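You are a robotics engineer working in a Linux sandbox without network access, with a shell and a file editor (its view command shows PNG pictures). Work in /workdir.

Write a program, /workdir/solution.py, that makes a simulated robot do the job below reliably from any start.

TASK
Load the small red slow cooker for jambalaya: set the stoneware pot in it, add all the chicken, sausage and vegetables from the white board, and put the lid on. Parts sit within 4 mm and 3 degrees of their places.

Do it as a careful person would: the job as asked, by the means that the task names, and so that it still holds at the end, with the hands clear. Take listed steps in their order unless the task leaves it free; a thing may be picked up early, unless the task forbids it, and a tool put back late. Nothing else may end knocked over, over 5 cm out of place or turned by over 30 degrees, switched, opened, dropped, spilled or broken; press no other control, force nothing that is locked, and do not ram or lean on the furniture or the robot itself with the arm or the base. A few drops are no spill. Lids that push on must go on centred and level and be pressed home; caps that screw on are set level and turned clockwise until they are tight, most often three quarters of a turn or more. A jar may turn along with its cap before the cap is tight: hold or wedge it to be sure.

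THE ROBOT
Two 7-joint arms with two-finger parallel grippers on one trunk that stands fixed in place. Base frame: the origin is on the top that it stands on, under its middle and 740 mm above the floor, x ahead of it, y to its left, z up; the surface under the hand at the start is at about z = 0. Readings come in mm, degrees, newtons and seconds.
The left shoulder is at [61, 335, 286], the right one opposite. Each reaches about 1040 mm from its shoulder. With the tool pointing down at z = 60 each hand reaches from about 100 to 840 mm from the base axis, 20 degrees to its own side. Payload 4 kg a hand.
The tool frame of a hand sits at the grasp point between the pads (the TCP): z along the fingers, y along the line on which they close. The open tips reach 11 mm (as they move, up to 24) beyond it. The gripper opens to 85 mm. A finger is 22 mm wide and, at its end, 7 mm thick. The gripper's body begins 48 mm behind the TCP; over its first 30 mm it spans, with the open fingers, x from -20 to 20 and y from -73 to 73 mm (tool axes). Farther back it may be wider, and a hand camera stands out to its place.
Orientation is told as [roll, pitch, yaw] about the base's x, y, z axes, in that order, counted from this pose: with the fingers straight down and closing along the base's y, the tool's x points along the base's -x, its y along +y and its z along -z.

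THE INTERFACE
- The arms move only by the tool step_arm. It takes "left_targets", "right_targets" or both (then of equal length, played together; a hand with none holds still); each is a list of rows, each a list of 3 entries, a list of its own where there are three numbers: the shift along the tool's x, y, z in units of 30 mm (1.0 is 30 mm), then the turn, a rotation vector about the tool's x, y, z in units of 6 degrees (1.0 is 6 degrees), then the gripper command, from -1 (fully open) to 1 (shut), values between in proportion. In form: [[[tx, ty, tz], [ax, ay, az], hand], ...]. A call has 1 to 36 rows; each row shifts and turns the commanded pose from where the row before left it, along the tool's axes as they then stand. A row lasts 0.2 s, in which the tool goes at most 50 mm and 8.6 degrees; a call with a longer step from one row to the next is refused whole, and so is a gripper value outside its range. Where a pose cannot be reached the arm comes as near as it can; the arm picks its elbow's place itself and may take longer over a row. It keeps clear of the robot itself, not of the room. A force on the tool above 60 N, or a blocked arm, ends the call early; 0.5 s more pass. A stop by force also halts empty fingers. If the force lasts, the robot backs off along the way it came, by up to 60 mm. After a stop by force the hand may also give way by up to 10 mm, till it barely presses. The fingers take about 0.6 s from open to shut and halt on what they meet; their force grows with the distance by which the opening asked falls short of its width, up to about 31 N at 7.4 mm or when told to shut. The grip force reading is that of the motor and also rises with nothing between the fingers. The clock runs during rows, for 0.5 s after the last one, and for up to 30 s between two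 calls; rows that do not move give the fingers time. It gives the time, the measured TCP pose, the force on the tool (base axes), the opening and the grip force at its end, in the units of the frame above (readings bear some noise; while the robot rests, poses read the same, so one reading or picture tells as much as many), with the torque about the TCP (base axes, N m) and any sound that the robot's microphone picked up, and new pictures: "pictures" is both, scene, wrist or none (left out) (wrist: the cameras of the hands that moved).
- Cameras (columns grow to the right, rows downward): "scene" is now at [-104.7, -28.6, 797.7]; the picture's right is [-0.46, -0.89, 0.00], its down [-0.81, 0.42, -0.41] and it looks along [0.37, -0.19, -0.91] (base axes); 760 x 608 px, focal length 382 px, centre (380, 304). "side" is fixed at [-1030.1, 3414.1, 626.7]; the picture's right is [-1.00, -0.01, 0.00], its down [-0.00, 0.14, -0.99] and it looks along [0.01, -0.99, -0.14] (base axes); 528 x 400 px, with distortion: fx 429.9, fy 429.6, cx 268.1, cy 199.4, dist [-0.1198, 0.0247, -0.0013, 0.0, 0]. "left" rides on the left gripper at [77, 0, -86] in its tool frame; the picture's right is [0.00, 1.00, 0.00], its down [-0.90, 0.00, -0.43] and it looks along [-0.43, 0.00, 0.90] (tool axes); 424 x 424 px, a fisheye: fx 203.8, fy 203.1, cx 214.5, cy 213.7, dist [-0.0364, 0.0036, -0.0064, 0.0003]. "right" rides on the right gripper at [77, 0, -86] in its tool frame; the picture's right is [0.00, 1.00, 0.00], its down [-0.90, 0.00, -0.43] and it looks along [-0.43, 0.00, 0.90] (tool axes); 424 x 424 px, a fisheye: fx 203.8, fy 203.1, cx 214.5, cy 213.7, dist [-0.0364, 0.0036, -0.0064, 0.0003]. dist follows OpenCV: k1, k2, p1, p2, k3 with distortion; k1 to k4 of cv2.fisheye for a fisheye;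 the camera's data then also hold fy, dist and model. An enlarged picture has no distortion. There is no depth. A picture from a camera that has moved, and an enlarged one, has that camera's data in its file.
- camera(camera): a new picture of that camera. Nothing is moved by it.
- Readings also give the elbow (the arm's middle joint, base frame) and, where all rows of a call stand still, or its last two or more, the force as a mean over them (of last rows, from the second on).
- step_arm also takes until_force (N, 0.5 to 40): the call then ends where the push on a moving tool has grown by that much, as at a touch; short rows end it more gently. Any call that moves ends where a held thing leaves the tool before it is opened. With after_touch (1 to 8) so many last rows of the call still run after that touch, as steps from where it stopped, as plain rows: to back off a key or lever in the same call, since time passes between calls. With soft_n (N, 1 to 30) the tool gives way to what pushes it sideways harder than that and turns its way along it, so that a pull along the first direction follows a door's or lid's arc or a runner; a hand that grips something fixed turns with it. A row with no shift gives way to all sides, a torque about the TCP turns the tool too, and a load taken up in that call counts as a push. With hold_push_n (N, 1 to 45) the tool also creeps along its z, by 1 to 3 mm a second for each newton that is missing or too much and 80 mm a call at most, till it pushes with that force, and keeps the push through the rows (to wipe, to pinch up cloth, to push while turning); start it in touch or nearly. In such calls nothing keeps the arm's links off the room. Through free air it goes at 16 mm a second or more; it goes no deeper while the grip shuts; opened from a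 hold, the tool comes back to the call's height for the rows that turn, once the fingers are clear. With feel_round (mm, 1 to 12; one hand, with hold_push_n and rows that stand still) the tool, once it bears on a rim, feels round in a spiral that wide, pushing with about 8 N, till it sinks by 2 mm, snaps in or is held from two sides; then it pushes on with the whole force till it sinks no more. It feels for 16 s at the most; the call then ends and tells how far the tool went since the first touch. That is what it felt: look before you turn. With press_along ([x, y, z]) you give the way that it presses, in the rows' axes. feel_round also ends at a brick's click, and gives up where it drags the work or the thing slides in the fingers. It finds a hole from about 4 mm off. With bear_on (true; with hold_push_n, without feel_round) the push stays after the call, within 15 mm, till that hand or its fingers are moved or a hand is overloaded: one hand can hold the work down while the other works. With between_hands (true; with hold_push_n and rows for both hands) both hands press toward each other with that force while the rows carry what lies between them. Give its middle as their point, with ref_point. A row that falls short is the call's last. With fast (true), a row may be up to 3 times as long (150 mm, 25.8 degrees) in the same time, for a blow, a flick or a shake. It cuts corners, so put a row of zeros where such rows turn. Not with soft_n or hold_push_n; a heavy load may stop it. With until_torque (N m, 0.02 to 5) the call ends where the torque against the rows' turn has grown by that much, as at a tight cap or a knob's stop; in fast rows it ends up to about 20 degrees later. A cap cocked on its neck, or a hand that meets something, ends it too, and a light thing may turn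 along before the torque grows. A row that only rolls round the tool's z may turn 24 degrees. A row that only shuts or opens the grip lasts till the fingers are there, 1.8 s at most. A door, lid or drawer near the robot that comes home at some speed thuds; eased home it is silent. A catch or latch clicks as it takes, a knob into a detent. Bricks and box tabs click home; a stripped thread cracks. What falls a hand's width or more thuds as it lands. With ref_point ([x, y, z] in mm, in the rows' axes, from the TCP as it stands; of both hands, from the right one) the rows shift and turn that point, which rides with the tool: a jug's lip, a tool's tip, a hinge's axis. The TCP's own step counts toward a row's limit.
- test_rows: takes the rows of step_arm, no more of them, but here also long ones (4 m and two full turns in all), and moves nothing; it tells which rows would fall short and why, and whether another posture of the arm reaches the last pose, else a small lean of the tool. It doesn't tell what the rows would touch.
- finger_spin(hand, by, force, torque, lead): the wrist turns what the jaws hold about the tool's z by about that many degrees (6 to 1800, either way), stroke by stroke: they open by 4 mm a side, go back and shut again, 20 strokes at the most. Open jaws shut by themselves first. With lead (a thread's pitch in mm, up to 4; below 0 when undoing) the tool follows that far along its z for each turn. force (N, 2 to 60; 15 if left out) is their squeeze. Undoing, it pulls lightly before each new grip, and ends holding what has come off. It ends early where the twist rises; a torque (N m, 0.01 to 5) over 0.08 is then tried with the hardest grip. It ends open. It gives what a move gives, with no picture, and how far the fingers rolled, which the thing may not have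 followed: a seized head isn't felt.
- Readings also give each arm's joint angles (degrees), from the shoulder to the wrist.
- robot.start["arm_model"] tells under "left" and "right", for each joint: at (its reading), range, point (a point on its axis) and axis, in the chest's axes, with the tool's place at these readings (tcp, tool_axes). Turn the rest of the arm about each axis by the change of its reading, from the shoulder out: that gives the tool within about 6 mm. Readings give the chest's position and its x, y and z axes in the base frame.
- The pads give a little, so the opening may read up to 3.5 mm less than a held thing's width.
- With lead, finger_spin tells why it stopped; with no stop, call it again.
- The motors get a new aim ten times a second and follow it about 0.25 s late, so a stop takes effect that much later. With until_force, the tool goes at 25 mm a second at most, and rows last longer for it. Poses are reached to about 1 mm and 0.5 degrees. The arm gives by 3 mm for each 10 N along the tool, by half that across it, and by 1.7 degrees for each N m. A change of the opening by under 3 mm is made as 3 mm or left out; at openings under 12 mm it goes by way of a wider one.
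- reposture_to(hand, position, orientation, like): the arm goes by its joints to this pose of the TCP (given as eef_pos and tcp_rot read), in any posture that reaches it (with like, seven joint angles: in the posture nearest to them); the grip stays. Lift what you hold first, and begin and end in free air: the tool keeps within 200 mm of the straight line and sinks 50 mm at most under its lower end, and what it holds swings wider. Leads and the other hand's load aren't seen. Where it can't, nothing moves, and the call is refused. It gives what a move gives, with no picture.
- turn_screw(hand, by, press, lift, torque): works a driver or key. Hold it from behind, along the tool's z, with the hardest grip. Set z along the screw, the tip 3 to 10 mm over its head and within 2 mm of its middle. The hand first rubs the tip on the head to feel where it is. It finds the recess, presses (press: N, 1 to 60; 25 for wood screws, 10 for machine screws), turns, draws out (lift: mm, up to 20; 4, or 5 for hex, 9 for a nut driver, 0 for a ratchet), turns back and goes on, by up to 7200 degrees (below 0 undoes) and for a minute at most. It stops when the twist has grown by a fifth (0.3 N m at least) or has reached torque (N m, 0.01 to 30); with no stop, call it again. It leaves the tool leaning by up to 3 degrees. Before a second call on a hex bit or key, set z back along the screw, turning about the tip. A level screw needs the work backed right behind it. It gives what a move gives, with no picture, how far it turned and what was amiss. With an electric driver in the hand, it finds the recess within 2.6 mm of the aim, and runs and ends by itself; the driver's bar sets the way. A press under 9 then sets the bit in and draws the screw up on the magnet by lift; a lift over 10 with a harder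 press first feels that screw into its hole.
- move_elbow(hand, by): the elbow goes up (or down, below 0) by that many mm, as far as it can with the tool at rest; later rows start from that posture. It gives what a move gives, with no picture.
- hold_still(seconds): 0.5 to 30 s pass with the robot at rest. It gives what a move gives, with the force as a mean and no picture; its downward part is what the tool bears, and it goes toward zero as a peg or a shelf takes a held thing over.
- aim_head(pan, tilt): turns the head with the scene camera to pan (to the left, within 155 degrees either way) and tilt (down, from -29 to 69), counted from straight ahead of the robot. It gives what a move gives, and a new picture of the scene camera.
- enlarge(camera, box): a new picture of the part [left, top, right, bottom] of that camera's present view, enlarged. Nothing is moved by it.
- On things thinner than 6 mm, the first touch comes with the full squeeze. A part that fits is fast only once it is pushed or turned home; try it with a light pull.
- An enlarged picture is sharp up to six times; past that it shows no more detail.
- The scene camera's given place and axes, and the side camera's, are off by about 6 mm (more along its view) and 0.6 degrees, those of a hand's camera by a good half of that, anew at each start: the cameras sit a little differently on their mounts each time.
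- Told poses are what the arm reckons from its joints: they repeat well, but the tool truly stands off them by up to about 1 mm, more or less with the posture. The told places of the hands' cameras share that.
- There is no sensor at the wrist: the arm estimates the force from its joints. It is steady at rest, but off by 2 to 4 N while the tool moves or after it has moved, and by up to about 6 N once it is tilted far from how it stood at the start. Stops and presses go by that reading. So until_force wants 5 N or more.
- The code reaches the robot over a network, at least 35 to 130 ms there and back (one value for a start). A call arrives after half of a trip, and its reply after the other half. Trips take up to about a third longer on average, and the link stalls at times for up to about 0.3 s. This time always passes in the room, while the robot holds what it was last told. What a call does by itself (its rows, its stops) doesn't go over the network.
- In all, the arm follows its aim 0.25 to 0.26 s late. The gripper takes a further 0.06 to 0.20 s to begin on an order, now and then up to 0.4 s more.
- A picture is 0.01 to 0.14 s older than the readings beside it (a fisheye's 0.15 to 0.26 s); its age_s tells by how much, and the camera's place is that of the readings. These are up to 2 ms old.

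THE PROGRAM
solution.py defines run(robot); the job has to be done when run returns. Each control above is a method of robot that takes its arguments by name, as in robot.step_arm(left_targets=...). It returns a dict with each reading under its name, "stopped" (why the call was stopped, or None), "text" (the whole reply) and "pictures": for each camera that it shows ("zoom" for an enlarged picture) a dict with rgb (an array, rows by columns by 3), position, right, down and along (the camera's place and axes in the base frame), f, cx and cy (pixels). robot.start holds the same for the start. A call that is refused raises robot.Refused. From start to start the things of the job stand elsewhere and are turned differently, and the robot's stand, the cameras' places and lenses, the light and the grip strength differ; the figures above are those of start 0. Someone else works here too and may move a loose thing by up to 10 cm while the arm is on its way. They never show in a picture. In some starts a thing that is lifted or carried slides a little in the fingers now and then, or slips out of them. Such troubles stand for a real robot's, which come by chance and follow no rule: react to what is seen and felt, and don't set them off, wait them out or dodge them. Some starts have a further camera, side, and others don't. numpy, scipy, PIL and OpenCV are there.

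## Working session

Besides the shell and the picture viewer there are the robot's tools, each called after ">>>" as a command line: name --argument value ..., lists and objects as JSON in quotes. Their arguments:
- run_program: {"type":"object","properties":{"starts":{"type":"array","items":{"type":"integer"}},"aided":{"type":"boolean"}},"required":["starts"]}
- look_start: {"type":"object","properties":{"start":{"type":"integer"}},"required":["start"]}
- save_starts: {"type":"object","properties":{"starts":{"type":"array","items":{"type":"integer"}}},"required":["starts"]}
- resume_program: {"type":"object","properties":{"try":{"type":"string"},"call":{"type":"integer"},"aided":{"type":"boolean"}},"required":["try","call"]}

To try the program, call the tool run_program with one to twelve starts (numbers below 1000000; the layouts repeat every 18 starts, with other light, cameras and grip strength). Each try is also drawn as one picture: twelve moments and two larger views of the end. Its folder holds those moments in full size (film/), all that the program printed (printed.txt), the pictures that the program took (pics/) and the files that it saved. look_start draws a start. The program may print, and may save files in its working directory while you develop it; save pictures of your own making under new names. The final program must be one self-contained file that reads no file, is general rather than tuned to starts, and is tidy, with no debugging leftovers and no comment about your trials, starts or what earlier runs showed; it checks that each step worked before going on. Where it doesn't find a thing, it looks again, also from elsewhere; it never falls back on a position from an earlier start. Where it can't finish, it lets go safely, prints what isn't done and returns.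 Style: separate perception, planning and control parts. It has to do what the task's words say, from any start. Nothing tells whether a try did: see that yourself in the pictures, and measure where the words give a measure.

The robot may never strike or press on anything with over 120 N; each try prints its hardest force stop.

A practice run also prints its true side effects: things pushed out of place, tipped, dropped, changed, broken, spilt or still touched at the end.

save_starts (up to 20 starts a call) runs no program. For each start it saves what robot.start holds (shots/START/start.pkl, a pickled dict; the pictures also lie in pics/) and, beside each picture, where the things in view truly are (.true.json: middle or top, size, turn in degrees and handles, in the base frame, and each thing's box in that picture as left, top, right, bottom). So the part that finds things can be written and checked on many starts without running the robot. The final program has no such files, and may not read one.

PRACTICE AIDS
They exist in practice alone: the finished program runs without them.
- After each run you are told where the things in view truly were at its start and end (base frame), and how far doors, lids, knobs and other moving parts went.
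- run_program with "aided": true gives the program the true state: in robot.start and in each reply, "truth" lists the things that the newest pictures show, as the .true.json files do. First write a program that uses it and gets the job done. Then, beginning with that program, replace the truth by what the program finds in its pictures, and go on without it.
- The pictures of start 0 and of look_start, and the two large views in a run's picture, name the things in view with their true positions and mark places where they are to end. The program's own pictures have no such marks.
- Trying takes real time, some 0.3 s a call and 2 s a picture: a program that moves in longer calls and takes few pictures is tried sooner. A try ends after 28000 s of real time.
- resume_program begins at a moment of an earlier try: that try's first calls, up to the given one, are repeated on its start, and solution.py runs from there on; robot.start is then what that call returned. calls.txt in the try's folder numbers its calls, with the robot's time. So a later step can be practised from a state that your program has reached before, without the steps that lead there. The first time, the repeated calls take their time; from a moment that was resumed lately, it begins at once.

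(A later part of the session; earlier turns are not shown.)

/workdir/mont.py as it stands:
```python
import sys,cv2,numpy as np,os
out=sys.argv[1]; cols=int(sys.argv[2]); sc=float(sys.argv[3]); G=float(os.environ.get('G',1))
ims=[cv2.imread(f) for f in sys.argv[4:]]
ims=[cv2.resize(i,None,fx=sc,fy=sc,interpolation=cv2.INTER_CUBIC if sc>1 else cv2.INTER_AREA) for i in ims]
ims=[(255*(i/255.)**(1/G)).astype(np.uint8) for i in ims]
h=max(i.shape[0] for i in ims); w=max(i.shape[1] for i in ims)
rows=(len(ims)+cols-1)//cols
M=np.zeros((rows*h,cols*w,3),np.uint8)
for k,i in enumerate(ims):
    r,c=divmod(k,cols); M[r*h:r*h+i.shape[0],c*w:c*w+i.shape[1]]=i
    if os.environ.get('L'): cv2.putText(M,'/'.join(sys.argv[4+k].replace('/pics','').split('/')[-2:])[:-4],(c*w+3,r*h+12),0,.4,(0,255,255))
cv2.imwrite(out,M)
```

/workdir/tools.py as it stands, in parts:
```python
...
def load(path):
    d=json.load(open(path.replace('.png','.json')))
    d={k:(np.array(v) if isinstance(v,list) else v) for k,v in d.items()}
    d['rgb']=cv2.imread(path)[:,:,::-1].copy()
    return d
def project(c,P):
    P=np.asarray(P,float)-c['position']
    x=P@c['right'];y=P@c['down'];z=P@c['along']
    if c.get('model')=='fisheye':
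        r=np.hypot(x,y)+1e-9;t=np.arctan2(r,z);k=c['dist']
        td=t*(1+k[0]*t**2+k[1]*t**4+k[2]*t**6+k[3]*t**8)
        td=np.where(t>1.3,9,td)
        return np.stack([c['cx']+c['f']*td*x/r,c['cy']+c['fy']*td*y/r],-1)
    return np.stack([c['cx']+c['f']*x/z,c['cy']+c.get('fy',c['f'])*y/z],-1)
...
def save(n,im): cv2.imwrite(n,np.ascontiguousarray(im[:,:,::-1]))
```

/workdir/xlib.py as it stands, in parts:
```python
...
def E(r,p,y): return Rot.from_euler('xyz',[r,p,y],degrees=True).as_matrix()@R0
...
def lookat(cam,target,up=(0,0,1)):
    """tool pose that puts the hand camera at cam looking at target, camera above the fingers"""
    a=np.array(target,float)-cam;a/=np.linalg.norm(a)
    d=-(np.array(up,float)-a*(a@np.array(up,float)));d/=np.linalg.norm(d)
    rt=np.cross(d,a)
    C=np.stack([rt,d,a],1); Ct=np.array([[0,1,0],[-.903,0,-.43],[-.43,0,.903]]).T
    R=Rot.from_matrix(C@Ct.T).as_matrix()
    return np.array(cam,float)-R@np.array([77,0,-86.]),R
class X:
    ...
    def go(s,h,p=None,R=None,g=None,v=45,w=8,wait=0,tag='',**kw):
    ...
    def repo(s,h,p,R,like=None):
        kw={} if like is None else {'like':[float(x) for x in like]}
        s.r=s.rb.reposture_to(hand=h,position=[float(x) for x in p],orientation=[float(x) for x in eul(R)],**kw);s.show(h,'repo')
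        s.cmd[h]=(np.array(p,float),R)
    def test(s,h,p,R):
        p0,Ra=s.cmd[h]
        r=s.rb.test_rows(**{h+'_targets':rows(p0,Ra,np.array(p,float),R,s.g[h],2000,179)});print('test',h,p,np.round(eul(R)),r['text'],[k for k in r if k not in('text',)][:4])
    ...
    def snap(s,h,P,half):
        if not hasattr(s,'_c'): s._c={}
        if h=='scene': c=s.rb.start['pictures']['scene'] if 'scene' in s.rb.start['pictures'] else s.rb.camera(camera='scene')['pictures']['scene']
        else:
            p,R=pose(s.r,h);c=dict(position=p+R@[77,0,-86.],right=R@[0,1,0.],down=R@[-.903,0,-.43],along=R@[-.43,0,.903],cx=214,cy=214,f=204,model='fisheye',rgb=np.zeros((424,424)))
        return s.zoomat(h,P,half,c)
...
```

>>> run_program --starts '[5]' --aided true

```text
start 5: the program ran to its end; ended at 34 s after 28 calls; force stops 0; side effects: none; picture: runs/004_start5/film.png
truly, at the start (base frame, mm): small red slow cooker middle [354.0, -290.0, 59.0], turned -90.0 degrees; black stoneware pot middle [315.0, -614.0, 48.0], turned 31.0 degrees; chicken piece middle [57.0, 84.0, 12.0], turned -43.0 degrees; chicken piece middle [391.0, -87.0, 20.0], turned 104.0 degrees; tomato chunk middle [126.0, -92.0, 10.0], turned -82.0 degrees; tomato chunk middle [221.0, 86.0, 18.0], turned 12.0 degrees; celery piece middle [351.0, 103.0, 17.0], turned -122.0 degrees; celery piece middle [471.0, 21.0, 9.0], turned -62.0 degrees; bell pepper piece middle [233.0, 154.0, 14.0], turned -68.0 degrees; onion wedge middle [282.0, -71.0, 18.0], turned 55.0 degrees; sausage piece middle [114.0, -192.0, 12.0], turned 169.0 degrees; sausage piece middle [444.0, 96.0, 12.0], turned 12.0 degrees; sausage piece middle [52.0, -83.0, 12.0], turned -147.0 degrees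; small glass lid middle [548.0, -142.0, 26.0], turned -95.0 degrees; small cooker dial middle [226.0, -289.0, 49.0], turned to 0.0 degrees (shut 0.0, open 180.0); white cutting board middle [306.0, -2.0, 4.0], turned -90.0 degrees
truly, at the end (base frame, mm): small red slow cooker middle [354.0, -290.0, 59.0], turned -90.0 degrees; black stoneware pot middle [309.0, -618.0, 48.0], turned 31.0 degrees; chicken piece middle [57.0, 84.0, 12.0], turned -43.0 degrees; chicken piece middle [391.0, -87.0, 20.0], turned 104.0 degrees; tomato chunk middle [126.0, -92.0, 10.0], turned -82.0 degrees; tomato chunk middle [221.0, 86.0, 18.0], turned 12.0 degrees; celery piece middle [351.0, 103.0, 17.0], turned -122.0 degrees; celery piece middle [471.0, 21.0, 9.0], turned -62.0 degrees; bell pepper piece middle [233.0, 154.0, 14.0], turned -68.0 degrees; onion wedge middle [282.0, -71.0, 18.0], turned 55.0 degrees; sausage piece middle [114.0, -192.0, 12.0], turned 169.0 degrees; sausage piece middle [444.0, 96.0, 12.0], turned 12.0 degrees; sausage piece middle [52.0, -83.0, 12.0], turned -147.0 degrees; small glass lid middle [548.0, -142.0, 26.0], turned -95.0 degrees; jambalaya leaflet middle [642.0, -476.0, 133.0], turned -90.0 degrees; white cutting board middle [306.0, -2.0, 4.0], turned -90.0 degrees
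truly, parts that move: small cooker dial turns from 0 (shut) to 180 (open) degrees: 0 at the start, 0 to 0 on the way, 0 at the end
F [-1.8, -0.5, -7.1] M [0.01, -0.31, 0.08] w 42.2 33.4 q [101.7, -50.7, 110.3, 111.0, 55.6, 61.4, 104.9] el [139.0, -642.0, 556.9] 
 r 15.3 [405.8, -559.2, 107.8] [0.6, -0.1, -59.1] F [-1.0, 0.8, -7.4] M [0.11, -0.44, -0.06] w 42.2 32.9 q [100.9, -50.2, 109.4, 111.0, 55.0, 61.5, 105.1] el [133.9, -641.1, 560.1] 
 r 17.0 [405.9, -559.4, 116.7] [1.3, -0.1, -59.0] F [0.0, 1.5, -7.8] M [0.24, -0.7, -0.09] w 41.9 32.5 q [99.8, -49.7, 108.0, 110.7, 53.9, 62.1, 106.1] el [127.1, -640.1, 563.0] 
 r 19.2 [406.0, -559.1, 140.0] [0.6, -0.1, -59.0] F [-1.4, 0.2, -8.2] M [0.29, -0.72, -0.08] w 41.9 31.4 q [99.2, -47.9, 105.7, 108.8, 51.3, 65.5, 107.6] el [122.9, -632.1, 573.1] 
 r 20.3 [407.4, -558.8, 154.8] [0.2, 0.0, -58.7] F [1.5, 2.4, -0.6] M [0.11, -0.18, -0.14] w 28.8 33.3 q [99.1, -47.0, 104.3, 107.3, 49.7, 67.8, 108.7] el [121.1, -627.0, 578.0] stopped in row 4 (right hand): the held thing left the tool; the commanded pose is now the measured one
held r 21.9 [407.6, -558.6, 154.5] [0.1, 0.0, -58.8] F [1.0, 1.7, -0.8] M [-0.07, -0.13, -0.09] w 28.8 33.9 q [99.3, -47.0, 104.4, 107.2, 49.8, 67.9, 108.6] el [122.1, -627.1, 577.1] 
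[{'name': 'black stoneware pot', 'centre': [322.0, -610.0, 67.0], 'size': [254.0, 216.0, 96.0], 'yaw': 31.0, 'tilt': 15, 'foot_top_z': [-12.0, 145.0], 'handles': [[216.0, -675.0, 78.0], [411.0, -556.0, 138.0]]}]
[{'name': 'black stoneware pot', 'centre': [322.0, -610.0, 67.0], 'size': [254.0, 216.0, 96.0], 'yaw': 31.0, 'tilt': 15, 'foot_top_z': [-12.0, 145.0], 'handles': [[216.0, -675.0, 78.0], [411.0, -556.0, 138.0]]}]
held r 27.7 [407.5, -558.7, 154.4] [0.1, 0.0, -58.8] F [0.9, 1.7, -0.9] M [-0.09, -0.11, -0.08] w 28.8 33.7 q [99.3, -47.0, 104.4, 107.2, 49.8, 67.9, 108.6] el [122.1, -627.1, 577.1] 
[{'name': 'black stoneware pot', 'centre': [322.0, -610.0, 66.0], 'size': [254.0, 216.0, 96.0], 'yaw': 31.0, 'tilt': 15, 'foot_top_z': [-12.0, 145.0], 'handles': [[215.0, -675.0, 78.0], [411.0, -556.0, 138.0]]}]
 r 30.5 [406.6, -559.6, 111.4] [-0.8, -0.1, -58.9] F [-3.1, 1.8, 27.4] M [0.16, 0.68, 0.04] w 28.8 33.7 q [101.9, -50.6, 108.8, 110.0, 55.3, 64.0, 104.4] el [139.9, -640.9, 558.1] 
 r 32.7 [406.3, -559.8, 110.7] [-0.9, -0.1, -59.0] F [0.1, -0.2, -0.2] M [0.18, 0.01, 0.2] w 64.3 0.2 q [102.0, -50.7, 108.8, 110.0, 55.4, 64.1, 104.2] el [140.0, -641.8, 557.2] 
 r 33.9 [405.3, -559.1, 200.0] [0.3, -0.1, -59.0] F [-1.1, 1.3, -0.2] M [-0.16, -0.29, -0.04] w 64.3 0.0 q [96.6, -43.9, 99.4, 103.6, 45.5, 73.4, 111.6] el [106.1, -614.1, 593.0]
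```

```bash
cd /workdir; P=runs/004_start5; head -12 $P/printed.txt | cut -c1-260; G=1.7 python3 mont.py v/a.png 4 1 $(ls $P/pics/*zoom.png | head -9)
```

```text
 l 1.2 [419.8, 0.1, 300.3] [0.0, 0.1, 0.0] F [-1.7, 0.4, 0.4] M [0.02, -0.23, 0.01] w 85.1 0.1 q [42.9, 25.2, 0.9, 75.2, -0.5, 79.7, 138.0] el [194.9, 212.0, 666.0] 
 l 3.5 [480.5, -60.0, 230.3] [-49.7, -0.3, -0.1] F [-2.0, -1.6, 0.0] M [0.5, -0.24, 0.1] w 85.1 0.0 q [-13.0, 43.3, -53.5, 100.8, -23.4, 27.9, 174.9] el [336.1, 402.0, 595.1] 
 r 5.6 [399.9, -450.7, 299.6] [-0.2, 0.2, -59.3] F [-0.9, 1.3, 0.5] M [-0.27, -0.15, 0.09] w 85.1 0.1 q [98.2, -30.5, 88.8, 100.4, 30.8, 81.9, 106.2] el [101.1, -534.0, 652.1] 
 r 7.2 [406.0, -559.7, 199.3] [-0.2, 0.2, -59.3] F [-0.5, 1.3, 0.7] M [-0.11, -0.11, 0.04] w 64.0 0.1 q [97.3, -43.6, 100.6, 103.1, 45.0, 73.5, 111.8] el [108.7, -611.9, 594.9] 
 r 9.0 [405.4, -558.7, 99.3] [-0.2, 0.1, -59.3] F [-1.0, 0.6, -0.3] M [-0.12, -0.09, 0.12] w 64.3 0.1 q [102.0, -51.2, 110.3, 111.0, 56.2, 61.8, 103.7] el [140.9, -643.9, 554.0] 
 r 10.8 [405.9, -559.2, 99.7] [-0.4, 0.0, -59.0] F [-2.5, -0.9, 0.8] M [0.02, -0.27, 0.13] w 42.9 33.7 q [102.3, -50.8, 110.9, 110.9, 55.8, 61.5, 104.4] el [143.0, -642.0, 557.1] 
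base r 12.5 [406.0, -559.4, 100.0] [-0.4, 0.0, -58.8] F [0.6, 1.4, -0.6] M [-0.46, 0.02, 0.06] w 42.2 33.9 q [102.4, -50.7, 110.9, 110.9, 55.9, 61.5, 104.5] el [143.0, -641.1, 557.0] 
 r 13.9 [405.4, -559.5, 102.2] [0.1, 0.0, -58.9] F [-1.8, -0.5, -7.1] M [0.01, -0.31, 0.08] w 42.2 33.4 q [101.7, -50.7, 110.3, 111.0, 55.6, 61.4, 104.9] el [139.0, -642.0, 556.9] 
 r 15.3 [405.8, -559.2, 107.8] [0.6, -0.1, -59.1] F [-1.0, 0.8, -7.4] M [0.11, -0.44, -0.06] w 42.2 32.9 q [100.9, -50.2, 109.4, 111.0, 55.0, 61.5, 105.1] el [133.9, -641.1, 560.1] 
 r 17.0 [405.9, -559.4, 116.7] [1.3, -0.1, -59.0] F [0.0, 1.5, -7.8] M [0.24, -0.7, -0.09] w 41.9 32.5 q [99.8, -49.7, 108.0, 110.7, 53.9, 62.1, 106.1] el [127.1, -640.1, 563.0] 
 r 19.2 [406.0, -559.1, 140.0] [0.6, -0.1, -59.0] F [-1.4, 0.2, -8.2] M [0.29, -0.72, -0.08] w 41.9 31.4 q [99.2, -47.9, 105.7, 108.8, 51.3, 65.5, 107.6] el [122.9, -632.1, 573.1] 
 r 20.3 [407.4, -558.8, 154.8] [0.2, 0.0, -58.7] F [1.5, 2.4, -0.6] M [0.11, -0.18, -0.14] w 28.8 33.3 q [99.1, -47.0, 104.3, 107.3, 49.7, 67.8, 108.7] el [121.1, -627.0, 578.0] stopped in row 4 (right hand): the held thing left the tool; the commanded pose is
```

View /workdir/v/a.png

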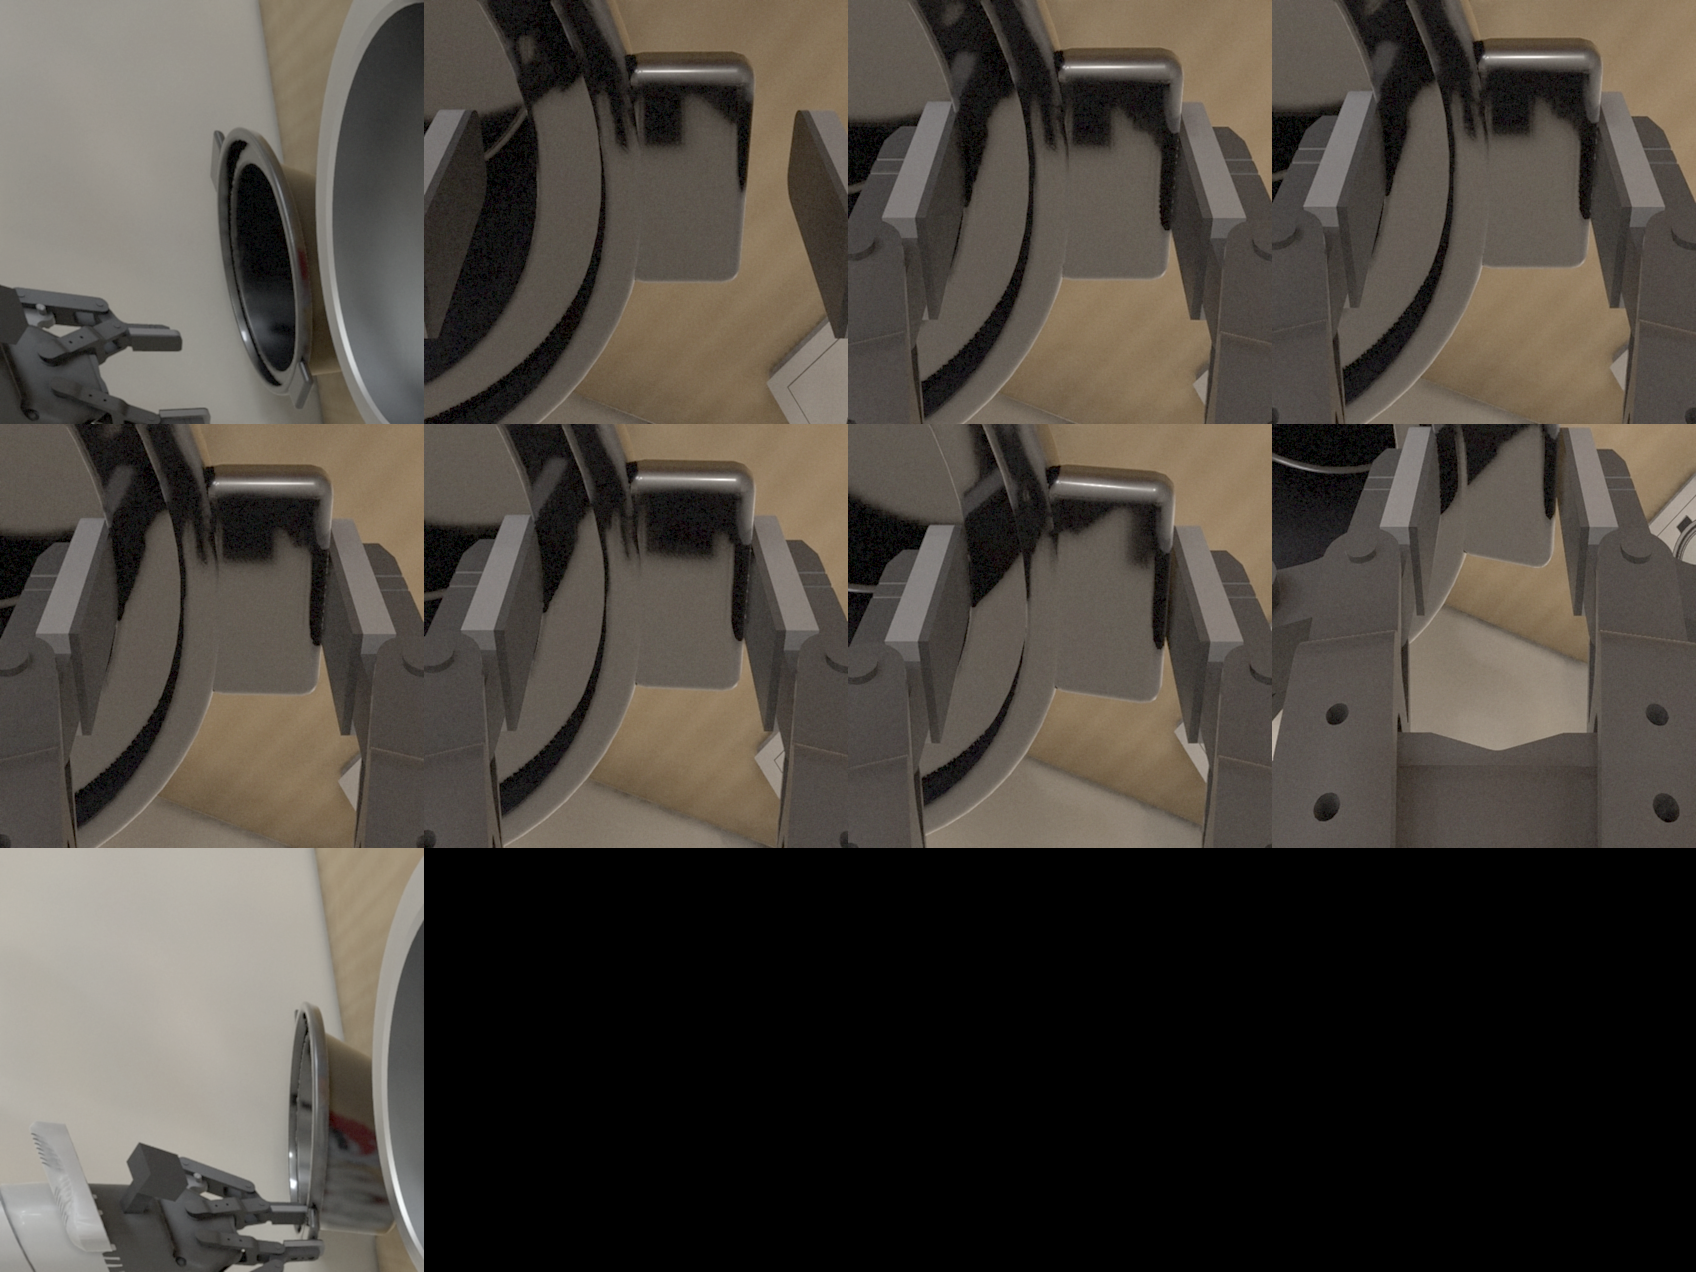

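```bash
cd /workdir; cat > exp.py <<'E'
def run(robot):
    x=X(robot)
    c=np.array([315,-614,0.]);k=np.array([354,-290,0.]);lid=np.array([548,-142,0.])
    x.snap('scene',c+[0,0,60],64);x.snap('scene',k+[0,0,80],70);x.snap('scene',lid+[0,0,30],50)
    x.go('left',[400,100,330],E(0,0,0))
    x.go('right',[400,-290,330],E(0,0,-60))
    x.go('right',[354,-367,300],E(0,0,-90))
    x.snap('right',k+[0,0,118],85)
    x.go('right',[330,-560,300],E(0,0,-60))
    x.go('right',[354,-600,260],E(0,0,-60))
    x.snap('right',c+[0,0,96],90)
    x.snap('right',k+[0,0,70],60)
    x.go('right',[400,-450,400],E(0,0,-60))
    # low side views with the left camera
    x.go('left',[300,0,300],E(0,0,0))
    p,R=lookat(np.array([190,-90,150.]),[250,-600,60],up=(-1,0,0.3))
    x.test('left',p+[0,0,100],R);x.test('left',p,R)
    try:
        x.repo('left',p+[0,0,100],R)
        x.go('left',p,R,v=20,pictures='wrist')
        x.snap('left',c+[0,0,50],55)
        x.snap('left',c+[-85,-30,60],35)
        x.snap('left',k+[0,0,60],110)
        x.snap('left',lid+[0,0,30],50)
    except robot.Refused as e: print(e)
E
cat xlib.py exp.py > solution.py
```

```text
(no output)
```

>>> run_program --starts '[5]' --aided true

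```text
start 5: the program ran to its end; ended at 29 s after 21 calls; force stops 0; side effects: none; picture: runs/005_start5/film.png
truly, at the start (base frame, mm): small red slow cooker middle [354.0, -290.0, 59.0], turned -90.0 degrees; black stoneware pot middle [315.0, -614.0, 48.0], turned 31.0 degrees; chicken piece middle [57.0, 84.0, 12.0], turned -43.0 degrees; chicken piece middle [391.0, -87.0, 20.0], turned 104.0 degrees; tomato chunk middle [126.0, -92.0, 10.0], turned -82.0 degrees; tomato chunk middle [221.0, 86.0, 18.0], turned 12.0 degrees; celery piece middle [351.0, 103.0, 17.0], turned -122.0 degrees; celery piece middle [471.0, 21.0, 9.0], turned -62.0 degrees; bell pepper piece middle [233.0, 154.0, 14.0], turned -68.0 degrees; onion wedge middle [282.0, -71.0, 18.0], turned 55.0 degrees; sausage piece middle [114.0, -192.0, 12.0], turned 169.0 degrees; sausage piece middle [444.0, 96.0, 12.0], turned 12.0 degrees; sausage piece middle [52.0, -83.0, 12.0], turned -147.0 degrees; small glass lid middle [548.0, -142.0, 26.0], turned -95.0 degrees; small cooker dial middle [226.0, -289.0, 49.0], turned to 0.0 degrees (shut 0.0, open 180.0); white cutting board middle [306.0, -2.0, 4.0], turned -90.0 degrees
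truly, at the end (base frame, mm): small red slow cooker middle [354.0, -290.0, 59.0], turned -90.0 degrees; black stoneware pot middle [315.0, -614.0, 48.0], turned 31.0 degrees; chicken piece middle [57.0, 84.0, 12.0], turned -43.0 degrees; chicken piece middle [391.0, -87.0, 20.0], turned 104.0 degrees; tomato chunk middle [126.0, -92.0, 10.0], turned -82.0 degrees; tomato chunk middle [221.0, 86.0, 18.0], turned 12.0 degrees; celery piece middle [351.0, 103.0, 17.0], turned -122.0 degrees; celery piece middle [471.0, 21.0, 9.0], turned -62.0 degrees; bell pepper piece middle [233.0, 154.0, 14.0], turned -68.0 degrees; onion wedge middle [282.0, -71.0, 18.0], turned 55.0 degrees; sausage piece middle [114.0, -192.0, 12.0], turned 169.0 degrees; sausage piece middle [444.0, 96.0, 12.0], turned 12.0 degrees; sausage piece middle [52.0, -83.0, 12.0], turned -147.0 degrees; small glass lid middle [548.0, -142.0, 26.0], turned -95.0 degrees; small cooker dial middle [226.0, -289.0, 49.0], turned to 0.0 degrees (shut 0.0, open 180.0); white cutting board middle [306.0, -2.0, 4.0], turned -90.0 degrees
truly, parts that move: small cooker dial turns from 0 (shut) to 180 (open) degrees: 0 at the start, 0 to 0 on the way, 0 at the end
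 l 2.4 [400.6, 99.8, 329.9] [0.0, 0.2, 0.0] F [-1.2, 0.4, 0.1] M [0.0, -0.17, -0.03] w 85.1 0.1 q [35.1, 14.1, 1.6, 85.9, -0.5, 80.2, 146.6] el [146.9, 276.0, 694.0] 
 r 4.6 [400.6, -289.9, 330.1] [0.2, 0.0, -60.2] F [-1.3, 1.8, -0.5] M [-0.21, -0.28, 0.09] w 85.1 0.0 q [116.1, -16.7, 93.7, 99.0, 17.0, 80.1, 94.6] el [120.9, -428.0, 691.1] 
 r 6.0 [354.3, -367.8, 300.0] [0.0, 0.2, -90.3] F [-1.2, 1.6, -0.1] M [-0.25, -0.11, 0.07] w 85.1 0.1 q [79.4, -11.7, 76.5, 109.9, 11.7, 73.2, 83.2] el [56.1, -410.0, 699.1] 
 r 8.4 [329.8, -559.5, 300.0] [-0.1, 0.0, -60.2] F [-0.6, 0.2, 0.7] M [-0.03, -0.02, -0.02] w 85.1 0.0 q [77.1, -35.6, 82.0, 101.5, 35.4, 85.3, 119.5] el [16.9, -565.9, 632.0] 
 r 10.1 [353.0, -599.8, 260.8] [0.0, 0.0, -60.2] F [-0.4, -0.4, -0.4] M [0.14, -0.1, 0.04] w 85.1 0.0 q [83.5, -40.8, 90.9, 99.5, 41.3, 82.2, 120.7] el [41.0, -599.9, 608.9] 
 r 12.6 [400.4, -451.5, 399.2] [0.0, 0.0, -60.3] F [0.0, 1.2, -0.2] M [-0.17, 0.04, -0.04] w 85.1 0.0 q [97.2, -25.7, 85.7, 84.3, 25.8, 97.0, 111.1] el [93.0, -504.0, 668.4] 
 l 14.7 [300.2, 0.1, 300.4] [0.1, 0.1, 0.0] F [-2.0, -1.3, 0.9] M [0.34, -0.37, -0.06] w 85.1 0.0 q [51.7, 14.6, -2.5, 90.7, 0.6, 74.8, 125.6] el [130.0, 250.1, 693.0] 
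test left [ 233.71890141 -193.18577926  222.31692544] [-87.  18. -17.] every row is in reach ['stopped', 'every row is in reach', 'truth', 'pictures']
test left [ 233.71890141 -193.18577926  122.31692544] [-87.  18. -17.] every row is in reach ['stopped', 'every row is in reach', 'truth', 'pictures']
repo l 26.7 [234.6, -193.2, 223.0] [-87.5, 18.2, -17.0] F [-1.6, -0.4, -0.5] M [0.44, 0.1, 0.14] w 85.1 0.0 q [5.9, 67.4, -50.5, 123.0, -108.9, 43.6, -95.0] el [444.8, 297.9, 451.9] 
 l 28.2 [233.8, -192.7, 122.3] [-87.6, 18.2, -17.1] F [-1.9, 0.1, -0.7] M [0.43, 0.11, 0.25] w 85.1 0.0 q [8.4, 81.4, -43.0, 118.1, -103.7, 47.0, -86.9] el [472.2, 276.0, 352.8]
```

```bash
cd /workdir; P=runs/005_start5; ls $P/pics/*zoom.png; G=1.7 python3 mont.py v/a.png 3 1 $(ls $P/pics/*zoom.png | head -3);  G=1.7 python3 mont.py v/b.png 4 1 $(ls $P/pics/*zoom.png | tail -7)
```

```text
runs/005_start5/pics/001_zoom.png
runs/005_start5/pics/002_zoom.png
runs/005_start5/pics/003_zoom.png
runs/005_start5/pics/008_zoom.png
runs/005_start5/pics/011_zoom.png
runs/005_start5/pics/012_zoom.png
runs/005_start5/pics/021_zoom.png
runs/005_start5/pics/022_zoom.png
runs/005_start5/pics/023_zoom.png
runs/005_start5/pics/024_zoom.png
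```

View /workdir/v/a.png

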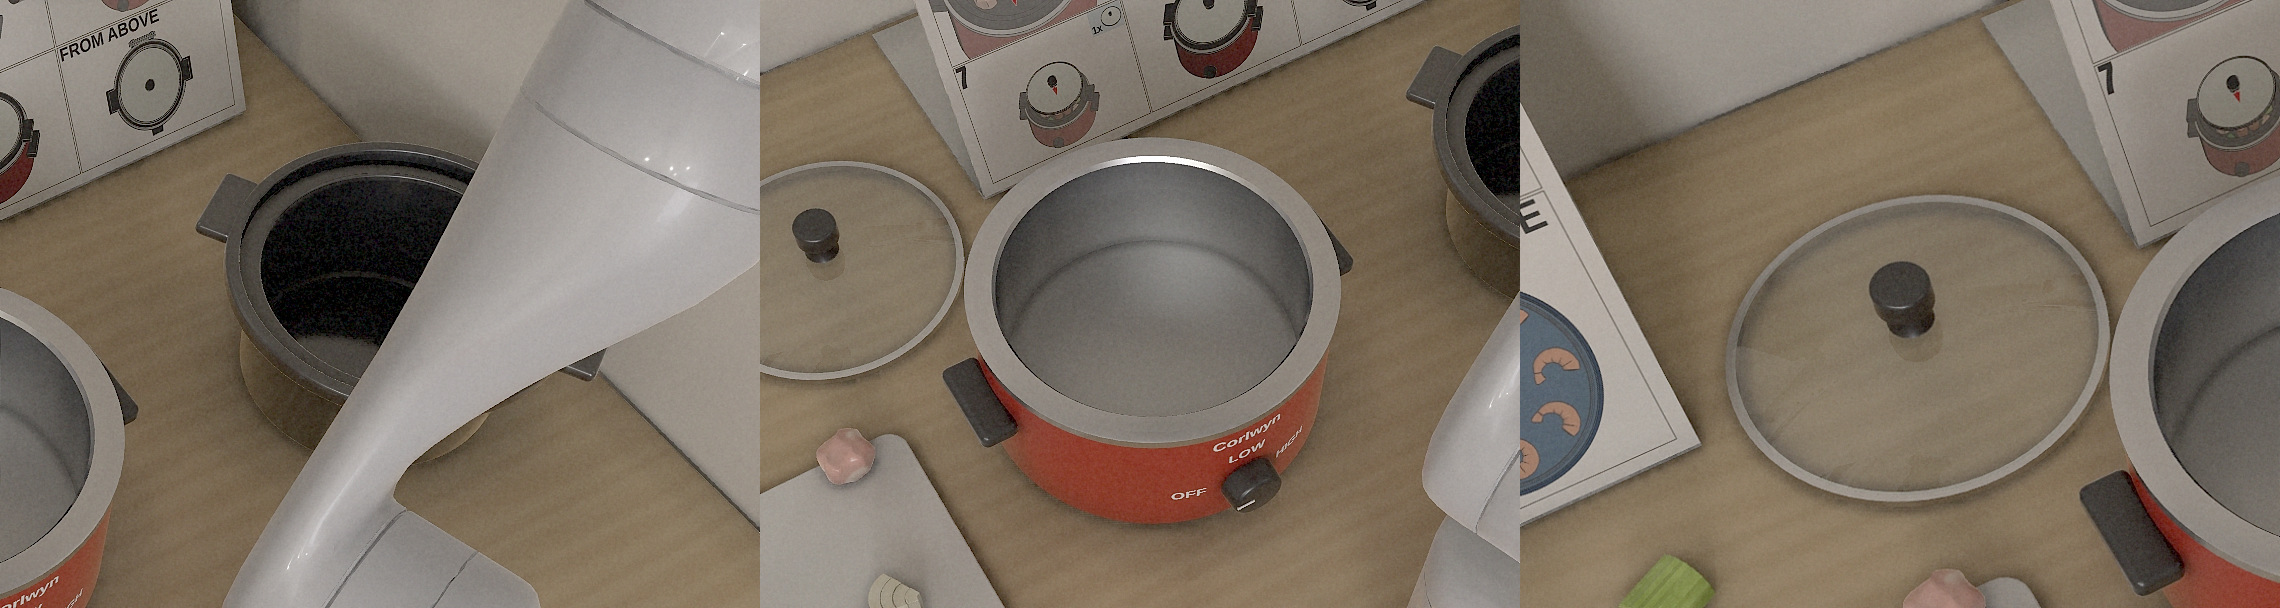

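View /workdir/v/b.png

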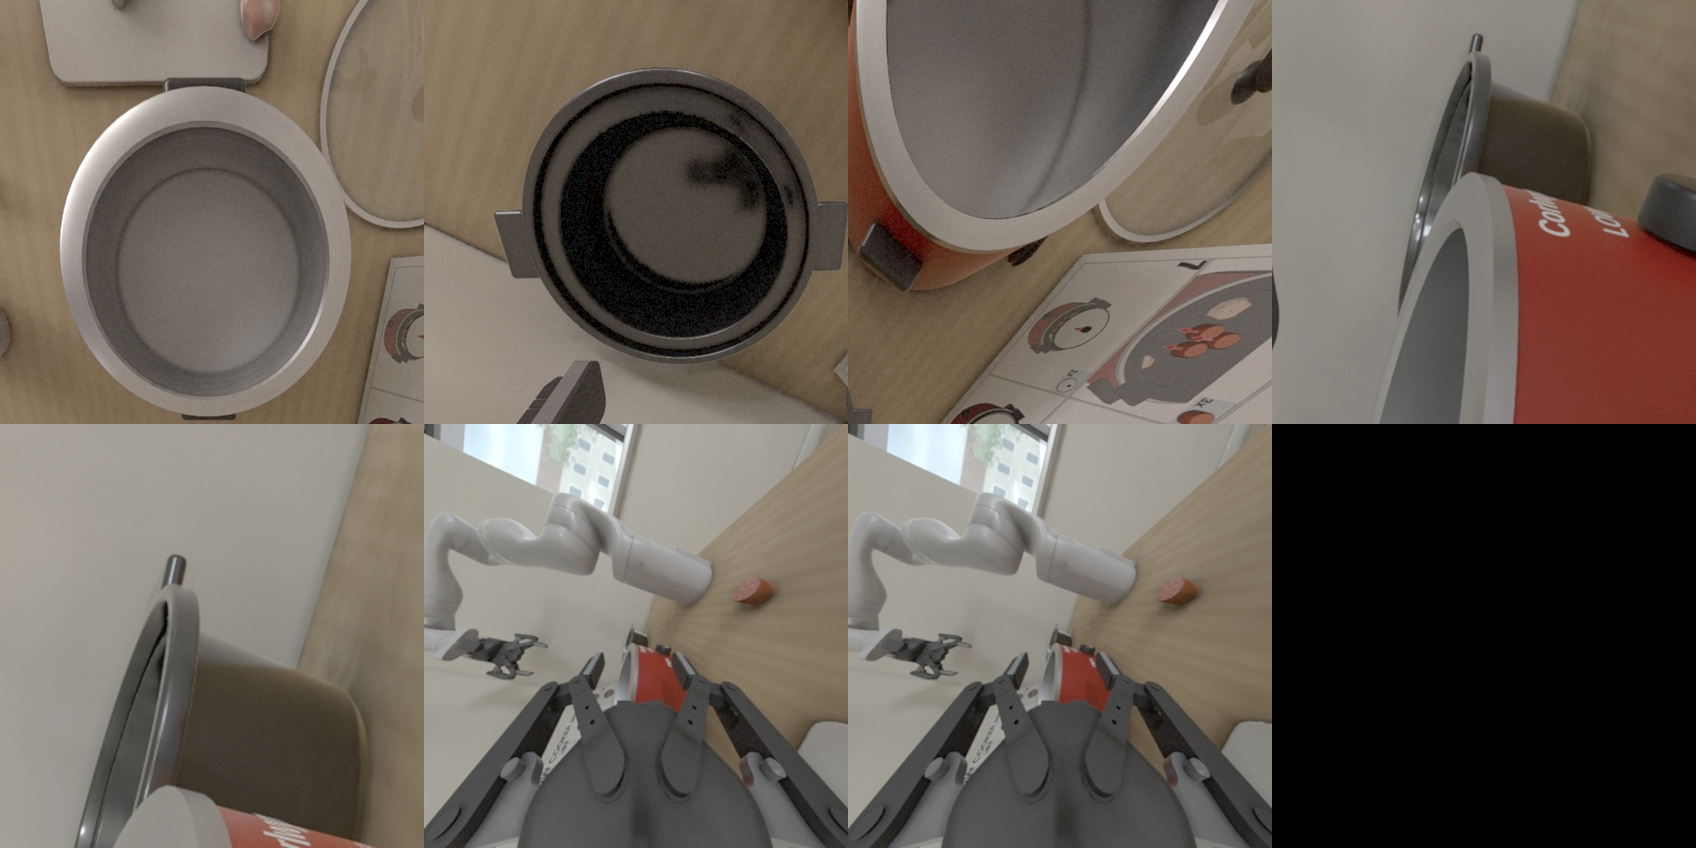

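```bash
cd /workdir; cat > t1.py <<'E'
from tools import *
P='runs/005_start5/pics/'
def sect(c,ctr,r0,r1,z0,z1,res,tang=90):
    d=np.array([ctr[0],ctr[1],0])-c['position']*[1,1,0];D=np.linalg.norm(d);d/=D
    u=np.array([d[1],-d[0],0])
    rs=np.arange(r0,r1,res);zs=np.arange(z1,z0,-res)
    Z,R=np.meshgrid(zs,rs,indexing='ij')
    s=R/D  # silhouette tangent
    X=np.array([*ctr,0])+R[...,None]*(u*np.sqrt(1-s*s)[...,None]-d*s[...,None])+Z[...,None]*[0,0,1]
    uv=project(c,X).astype(np.float32)
    im=cv2.remap(c['rgb'],uv[...,0],uv[...,1],cv2.INTER_CUBIC);im=(255*(im/255.)**.55).astype(np.uint8)
    for z in range(z0,z1,10): r=int((z1-z)/res)-1;im[r,::4]=(255,255,0);cv2.putText(im,str(z),(0,r),0,.4,(255,255,0))
    for z in range(r0,r1,10): r=int((z-r0)/res);im[::4,r]=(255,255,0);cv2.putText(im,str(z),(r,10),0,.4,(255,255,0))
    return im
a=sect(load(P+'022_zoom.png'),(315,-614),50,140,-10,110,.18)
def polar(c,ctr,z,r0=60,r1=140,res=.18):
    rs=np.arange(r0,r1,res);A=np.radians(np.linspace(0,360,a.shape[0]))
    A,R=np.meshgrid(A,rs,indexing='ij')
    uv=project(c,np.stack([ctr[0]+R*np.cos(A),ctr[1]+R*np.sin(A),z+0*R],-1)).astype(np.float32)
    im=cv2.remap(c['rgb'],uv[...,0],uv[...,1],cv2.INTER_CUBIC);im=(255*(im/255.)**.55).astype(np.uint8)
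    for z in range(r0,r1,10): r=int((z-r0)/res);im[::4,r]=(255,255,0);cv2.putText(im,str(z),(r,10),0,.4,(255,255,0))
    return im
save('v/a.png',np.hstack([a,polar(load(P+'011_zoom.png'),(315,-614),96),polar(load(P+'008_zoom.png'),(354,-290),118,70,150)]))
for n in('011','008','022'):print(load(P+n+'_zoom.png')['position'])
E
python3 t1.py
```

```text
[ 314.9 -533.5  347.4]
[ 354.4 -291.1  387.1]
[189.9 -89.9 149.2]
```

View /workdir/v/a.png

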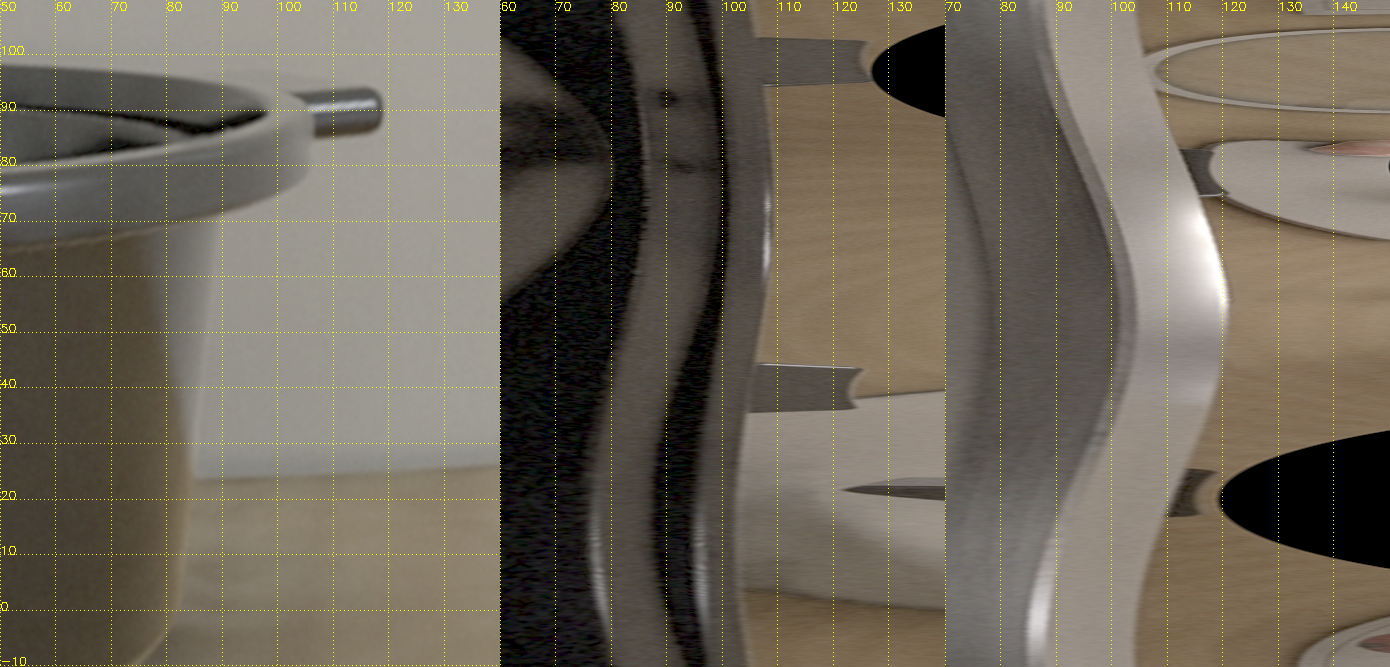

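```bash
cd /workdir; cat > kin.py <<'E'
import numpy as np,pickle,re,ast
from scipy.spatial.transform import Rotation as Rot
from xlib import E as EU
class Arm:
    def __init__(s,start,h):
        m=start['arm_model'][h];C=np.array(start['chest axes']).T;o=np.array(start['chest position'])
        s.at=np.array(m['at']);s.rng=np.array(m['range']);s.pt=np.array(m['point'])@C.T+o
        s.ax=np.array(m['axis'])@C.T;s.ax/=np.linalg.norm(s.ax,axis=1)[:,None]
        s.tcp=C@np.array(m['tcp'])+o;s.R=Rot.from_matrix(C@np.array(m['tool_axes']).T).as_matrix()
    def fk(s,q):
        R=np.eye(3);t=np.zeros(3);P=[];A=[]
        Rs=Rot.from_rotvec(s.ax*np.radians(q-s.at)[:,None]).as_matrix()
        for i in range(7):
            P.append(R@s.pt[i]+t);A.append(R@s.ax[i])
            t=t+R@(s.pt[i]-Rs[i]@s.pt[i]);R=R@Rs[i]
        return R@s.tcp+t,R@s.R,np.array(P),np.array(A)
    def step(s,q,p,R,W=np.ones(7),it=4):
        for _ in range(it):
            p0,R0,P,A=s.fk(q);J=np.vstack([np.cross(A,p0-P).T/1000,A.T])
            e=np.r_[(p-p0)/1000,Rot.from_matrix(R@R0.T).as_rotvec()]
            JW=J*W
            q=q+np.degrees(JW.T@np.linalg.solve(JW@J.T+1e-6*np.eye(6),e))
        return q
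    def follow(s,q,p,R,n=20,**k):
        p0,R0,_,_=s.fk(q);rv=Rot.from_matrix(R@R0.T).as_rotvec()
        for i in range(1,n+1): q=s.step(q,p0+(p-p0)*i/n,Rot.from_rotvec(rv*i/n).as_matrix()@R0,**k)
        return q
def parse(f):
    out=[]
    for l in open(f):
        m=re.match(r'(\w*) ([lr]) ([\d.]+) (\[.*?\]) (\[.*?\]) F .* q (\[.*?\]) el (\[.*?\])',l)
        if m: out.append((m[1],{'l':'left','r':'right'}[m[2]],float(m[3]),*[np.array(ast.literal_eval(m[i])) for i in(4,5,6,7)]))
    return out
if __name__=='__main__':
    np.set_printoptions(precision=1,suppress=True,linewidth=200)
    for f,st in(('runs/003_start0/printed.txt',0),('runs/005_start5/printed.txt',5)):
        S=pickle.load(open(f'shots/{st}/start.pkl','rb'));arm={h:Arm(S,h) for h in('left','right')};q={h:arm[h].at for h in arm}
        print(q)
        for tag,h,t,p,e,qq,el in parse(f):
            a=arm[h];pf,Rf,P,_=a.fk(qq)
            if not tag:
                qs=a.follow(q[h],pf,Rf)
                print(h[0],t,'fkerr',pf-p,'q',qq,'pred-q',qs-qq,'el err',a.fk(qs)[2][3]-P[3])
            q[h]=qq
E
python3 kin.py
```

```text
{'left': array([ 10.7,   4.2, -23.2,  88.3,   1.6,  87.9, 146. ]), 'right': array([-25.5,  30.1, -63.5,  80.5,  26.8,  85.5, 143.3])}
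r 3.7 fkerr [0.6 0.3 0.5] q [-64.1  18.9 -67.   91.5  17.5  81.  175.7] pred-q [ 25.3  -8.6  37.7   0.7 -12.5  -2.4  13.3] el err [ 3.7 71.5 14.5]
r 4.9 fkerr [-0. -0. -0.] q [-85.7  25.5 -82.8 107.6  26.8  71.  174.5] pred-q [ 5.  -8.7 14.2  0.1 -9.9 -4.1 11.8] el err [ 7.2 59.8 22. ]
r 7.3 fkerr [-0.2 -0.2 -0.2] q [-61.2  25.6 -86.2 100.7  26.2  78.8 150. ] pred-q [ 1.3 -5.5  7.6  0.  -5.7 -2.7  7. ] el err [-14.4  34.4  15. ]
r 9.4 fkerr [1.  0.1 0.2] q [-84.8  37.3 -95.  107.4  37.9  79.1 160.3] pred-q [-0.7 -3.9  3.8 -0.  -3.4 -3.   4.5] el err [-4.4 23.7 16.4]
r 11.7 fkerr [ 0.1  0.2 -0.3] q [-31.3  27.8 -79.   89.4  27.4  85.5 131.5] pred-q [ 0.1 -0.3  0.5  0.  -0.3 -0.2  0.3] el err [-1.4  1.3  0.9]
l 13.1 fkerr [0.  0.5 0.5] q [ 10.2  29.1 -23.1  89.5  -4.6  89.2 148.1] pred-q [ 0.4 -0.1  0.6  0.  -0.2  0.   0.3] el err [-0.8 -1.3  0.3]
l 14.8 fkerr [ 0.1  0.3 -0. ] q [  9.7 -24.5 -25.2 123.  -10.3  79.2 149.1] pred-q [ 0.2  0.   0.1  0.   0.1 -0.  -0.1] el err [0.4 0.7 0.1]
l 16.2 fkerr [-0.1 -0.1  0.3] q [ 23.5 -30.8  -8.3 144.9 -24.3  57.9 160.5] pred-q [-7.1 -0.6 -2.6 -0.1 -2.   2.2  5.2] el err [-13.4 -23.6  -2.3]
l 17.9 fkerr [ 0.3 -0.   0.3] q [ 19.5  -0.5 -26.1 104.6   3.7  80.2 133.4] pred-q [-0.9  0.  -0.9 -0.   0.  -0.   0. ] el err [-0. -0.  0.]
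r 19.6 fkerr [ 0.3 -0.   0.2] q [-29.9  21.1 -83.2  95.8  21.2  82.1 124.3] pred-q [-0.  0. -0. -0.  0.  0. -0.] el err [ 0.1 -0.1 -0.1]
l 25.1 fkerr [-0.3  0.3  0.2] q [116.  -51.7  71.4 119.8  10.6  41.3 138.7] pred-q [-116.7   57.6  -68.9   -1.4  -68.4   31.9   71.6] el err [-108.5 -283.3  153. ]
r 27.4 fkerr [-0.1 -0.2 -0.1] q [ -27.3   37.7 -101.7   96.    36.7   92.2  164.5] pred-q [-0.9 -2.3  2.2 -0.  -1.9 -1.7  2.6] el err [-13.8   3.2   9.7]
r 32.1 fkerr [0.2 0.2 0.1] q [-18.9  10.9 -59.7  95.9   9.6  78.8  48. ] pred-q [-0.4  0.2 -0.6 -0.   0.2  0.  -0.2] el err [ 0.8 -0.9 -0.2]
l 34.4 fkerr [-0.5  0.3  0.1] q [155.8 -20.1 101.   91.1  23.   90.1 123.9] pred-q [ 0.   0.1  0.2 -0.  -0.1 -0.1  0.1] el err [-0.6 -0.4  0.3]
{'left': array([ 43.3,  33.2,   2.7,  46.1,  -1.6, 100.8, 138.7]), 'right': array([110.2, -29.9,  64.5,  96. ,  27. ,  97. , 134.7])}
l 2.4 fkerr [-0.1 -0.8 -0.1] q [ 35.1  14.1   1.6  85.9  -0.5  80.2 146.6] pred-q [ 1.3 -0.   1.7  0.  -0.4  0.   0.4] el err [-1.3 -1.9  0. ]
r 4.6 fkerr [ 0.1 -0.2  0. ] q [116.1 -16.7  93.7  99.   17.   80.1  94.6] pred-q [ 0.   0.4  0.5  0.  -0.4 -0.1  0.5] el err [-1.   2.4  0.7]
r 6.0 fkerr [-0.3  0.3  0.1] q [ 79.4 -11.7  76.5 109.9  11.7  73.2  83.2] pred-q [ 1.3 -1.   0.2  0.   1.   0.3 -1.4] el err [ 0.7 -7.2 -1.5]
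r 8.4 fkerr [ 0.6 -0.1 -0.2] q [ 77.1 -35.6  82.  101.5  35.4  85.3 119.5] pred-q [-0.2  0.5  0.5  0.  -0.4 -0.4  0.6] el err [0.1 3.  2.1]
r 10.1 fkerr [ 0.5 -0.3 -0.1] q [ 83.5 -40.8  90.9  99.5  41.3  82.2 120.7] pred-q [ 0.  -0.3 -0.3 -0.   0.3  0.2 -0.3] el err [-0.2 -1.6 -1.3]
r 12.6 fkerr [0.2 0.2 0. ] q [ 97.2 -25.7  85.7  84.3  25.8  97.  111.1] pred-q [-0.   0.   0.1  0.  -0.  -0.   0.1] el err [-0.1  0.3  0.1]
l 14.7 fkerr [0.7 0.2 0.4] q [ 51.7  14.6  -2.5  90.7   0.6  74.8 125.6] pred-q [-1.4  0.1 -1.9 -0.1  0.5  0.  -0.5] el err [ 2.2  1.5 -0.1]
l 28.2 fkerr [-0.1 -0.1 -0.2] q [   8.4   81.4  -43.   118.1 -103.7   47.   -86.9] pred-q [ 0.1 -0.1  0.2  0.  -0.   0.2 -0.1] el err [-0.2 -0.8  0.8]
```

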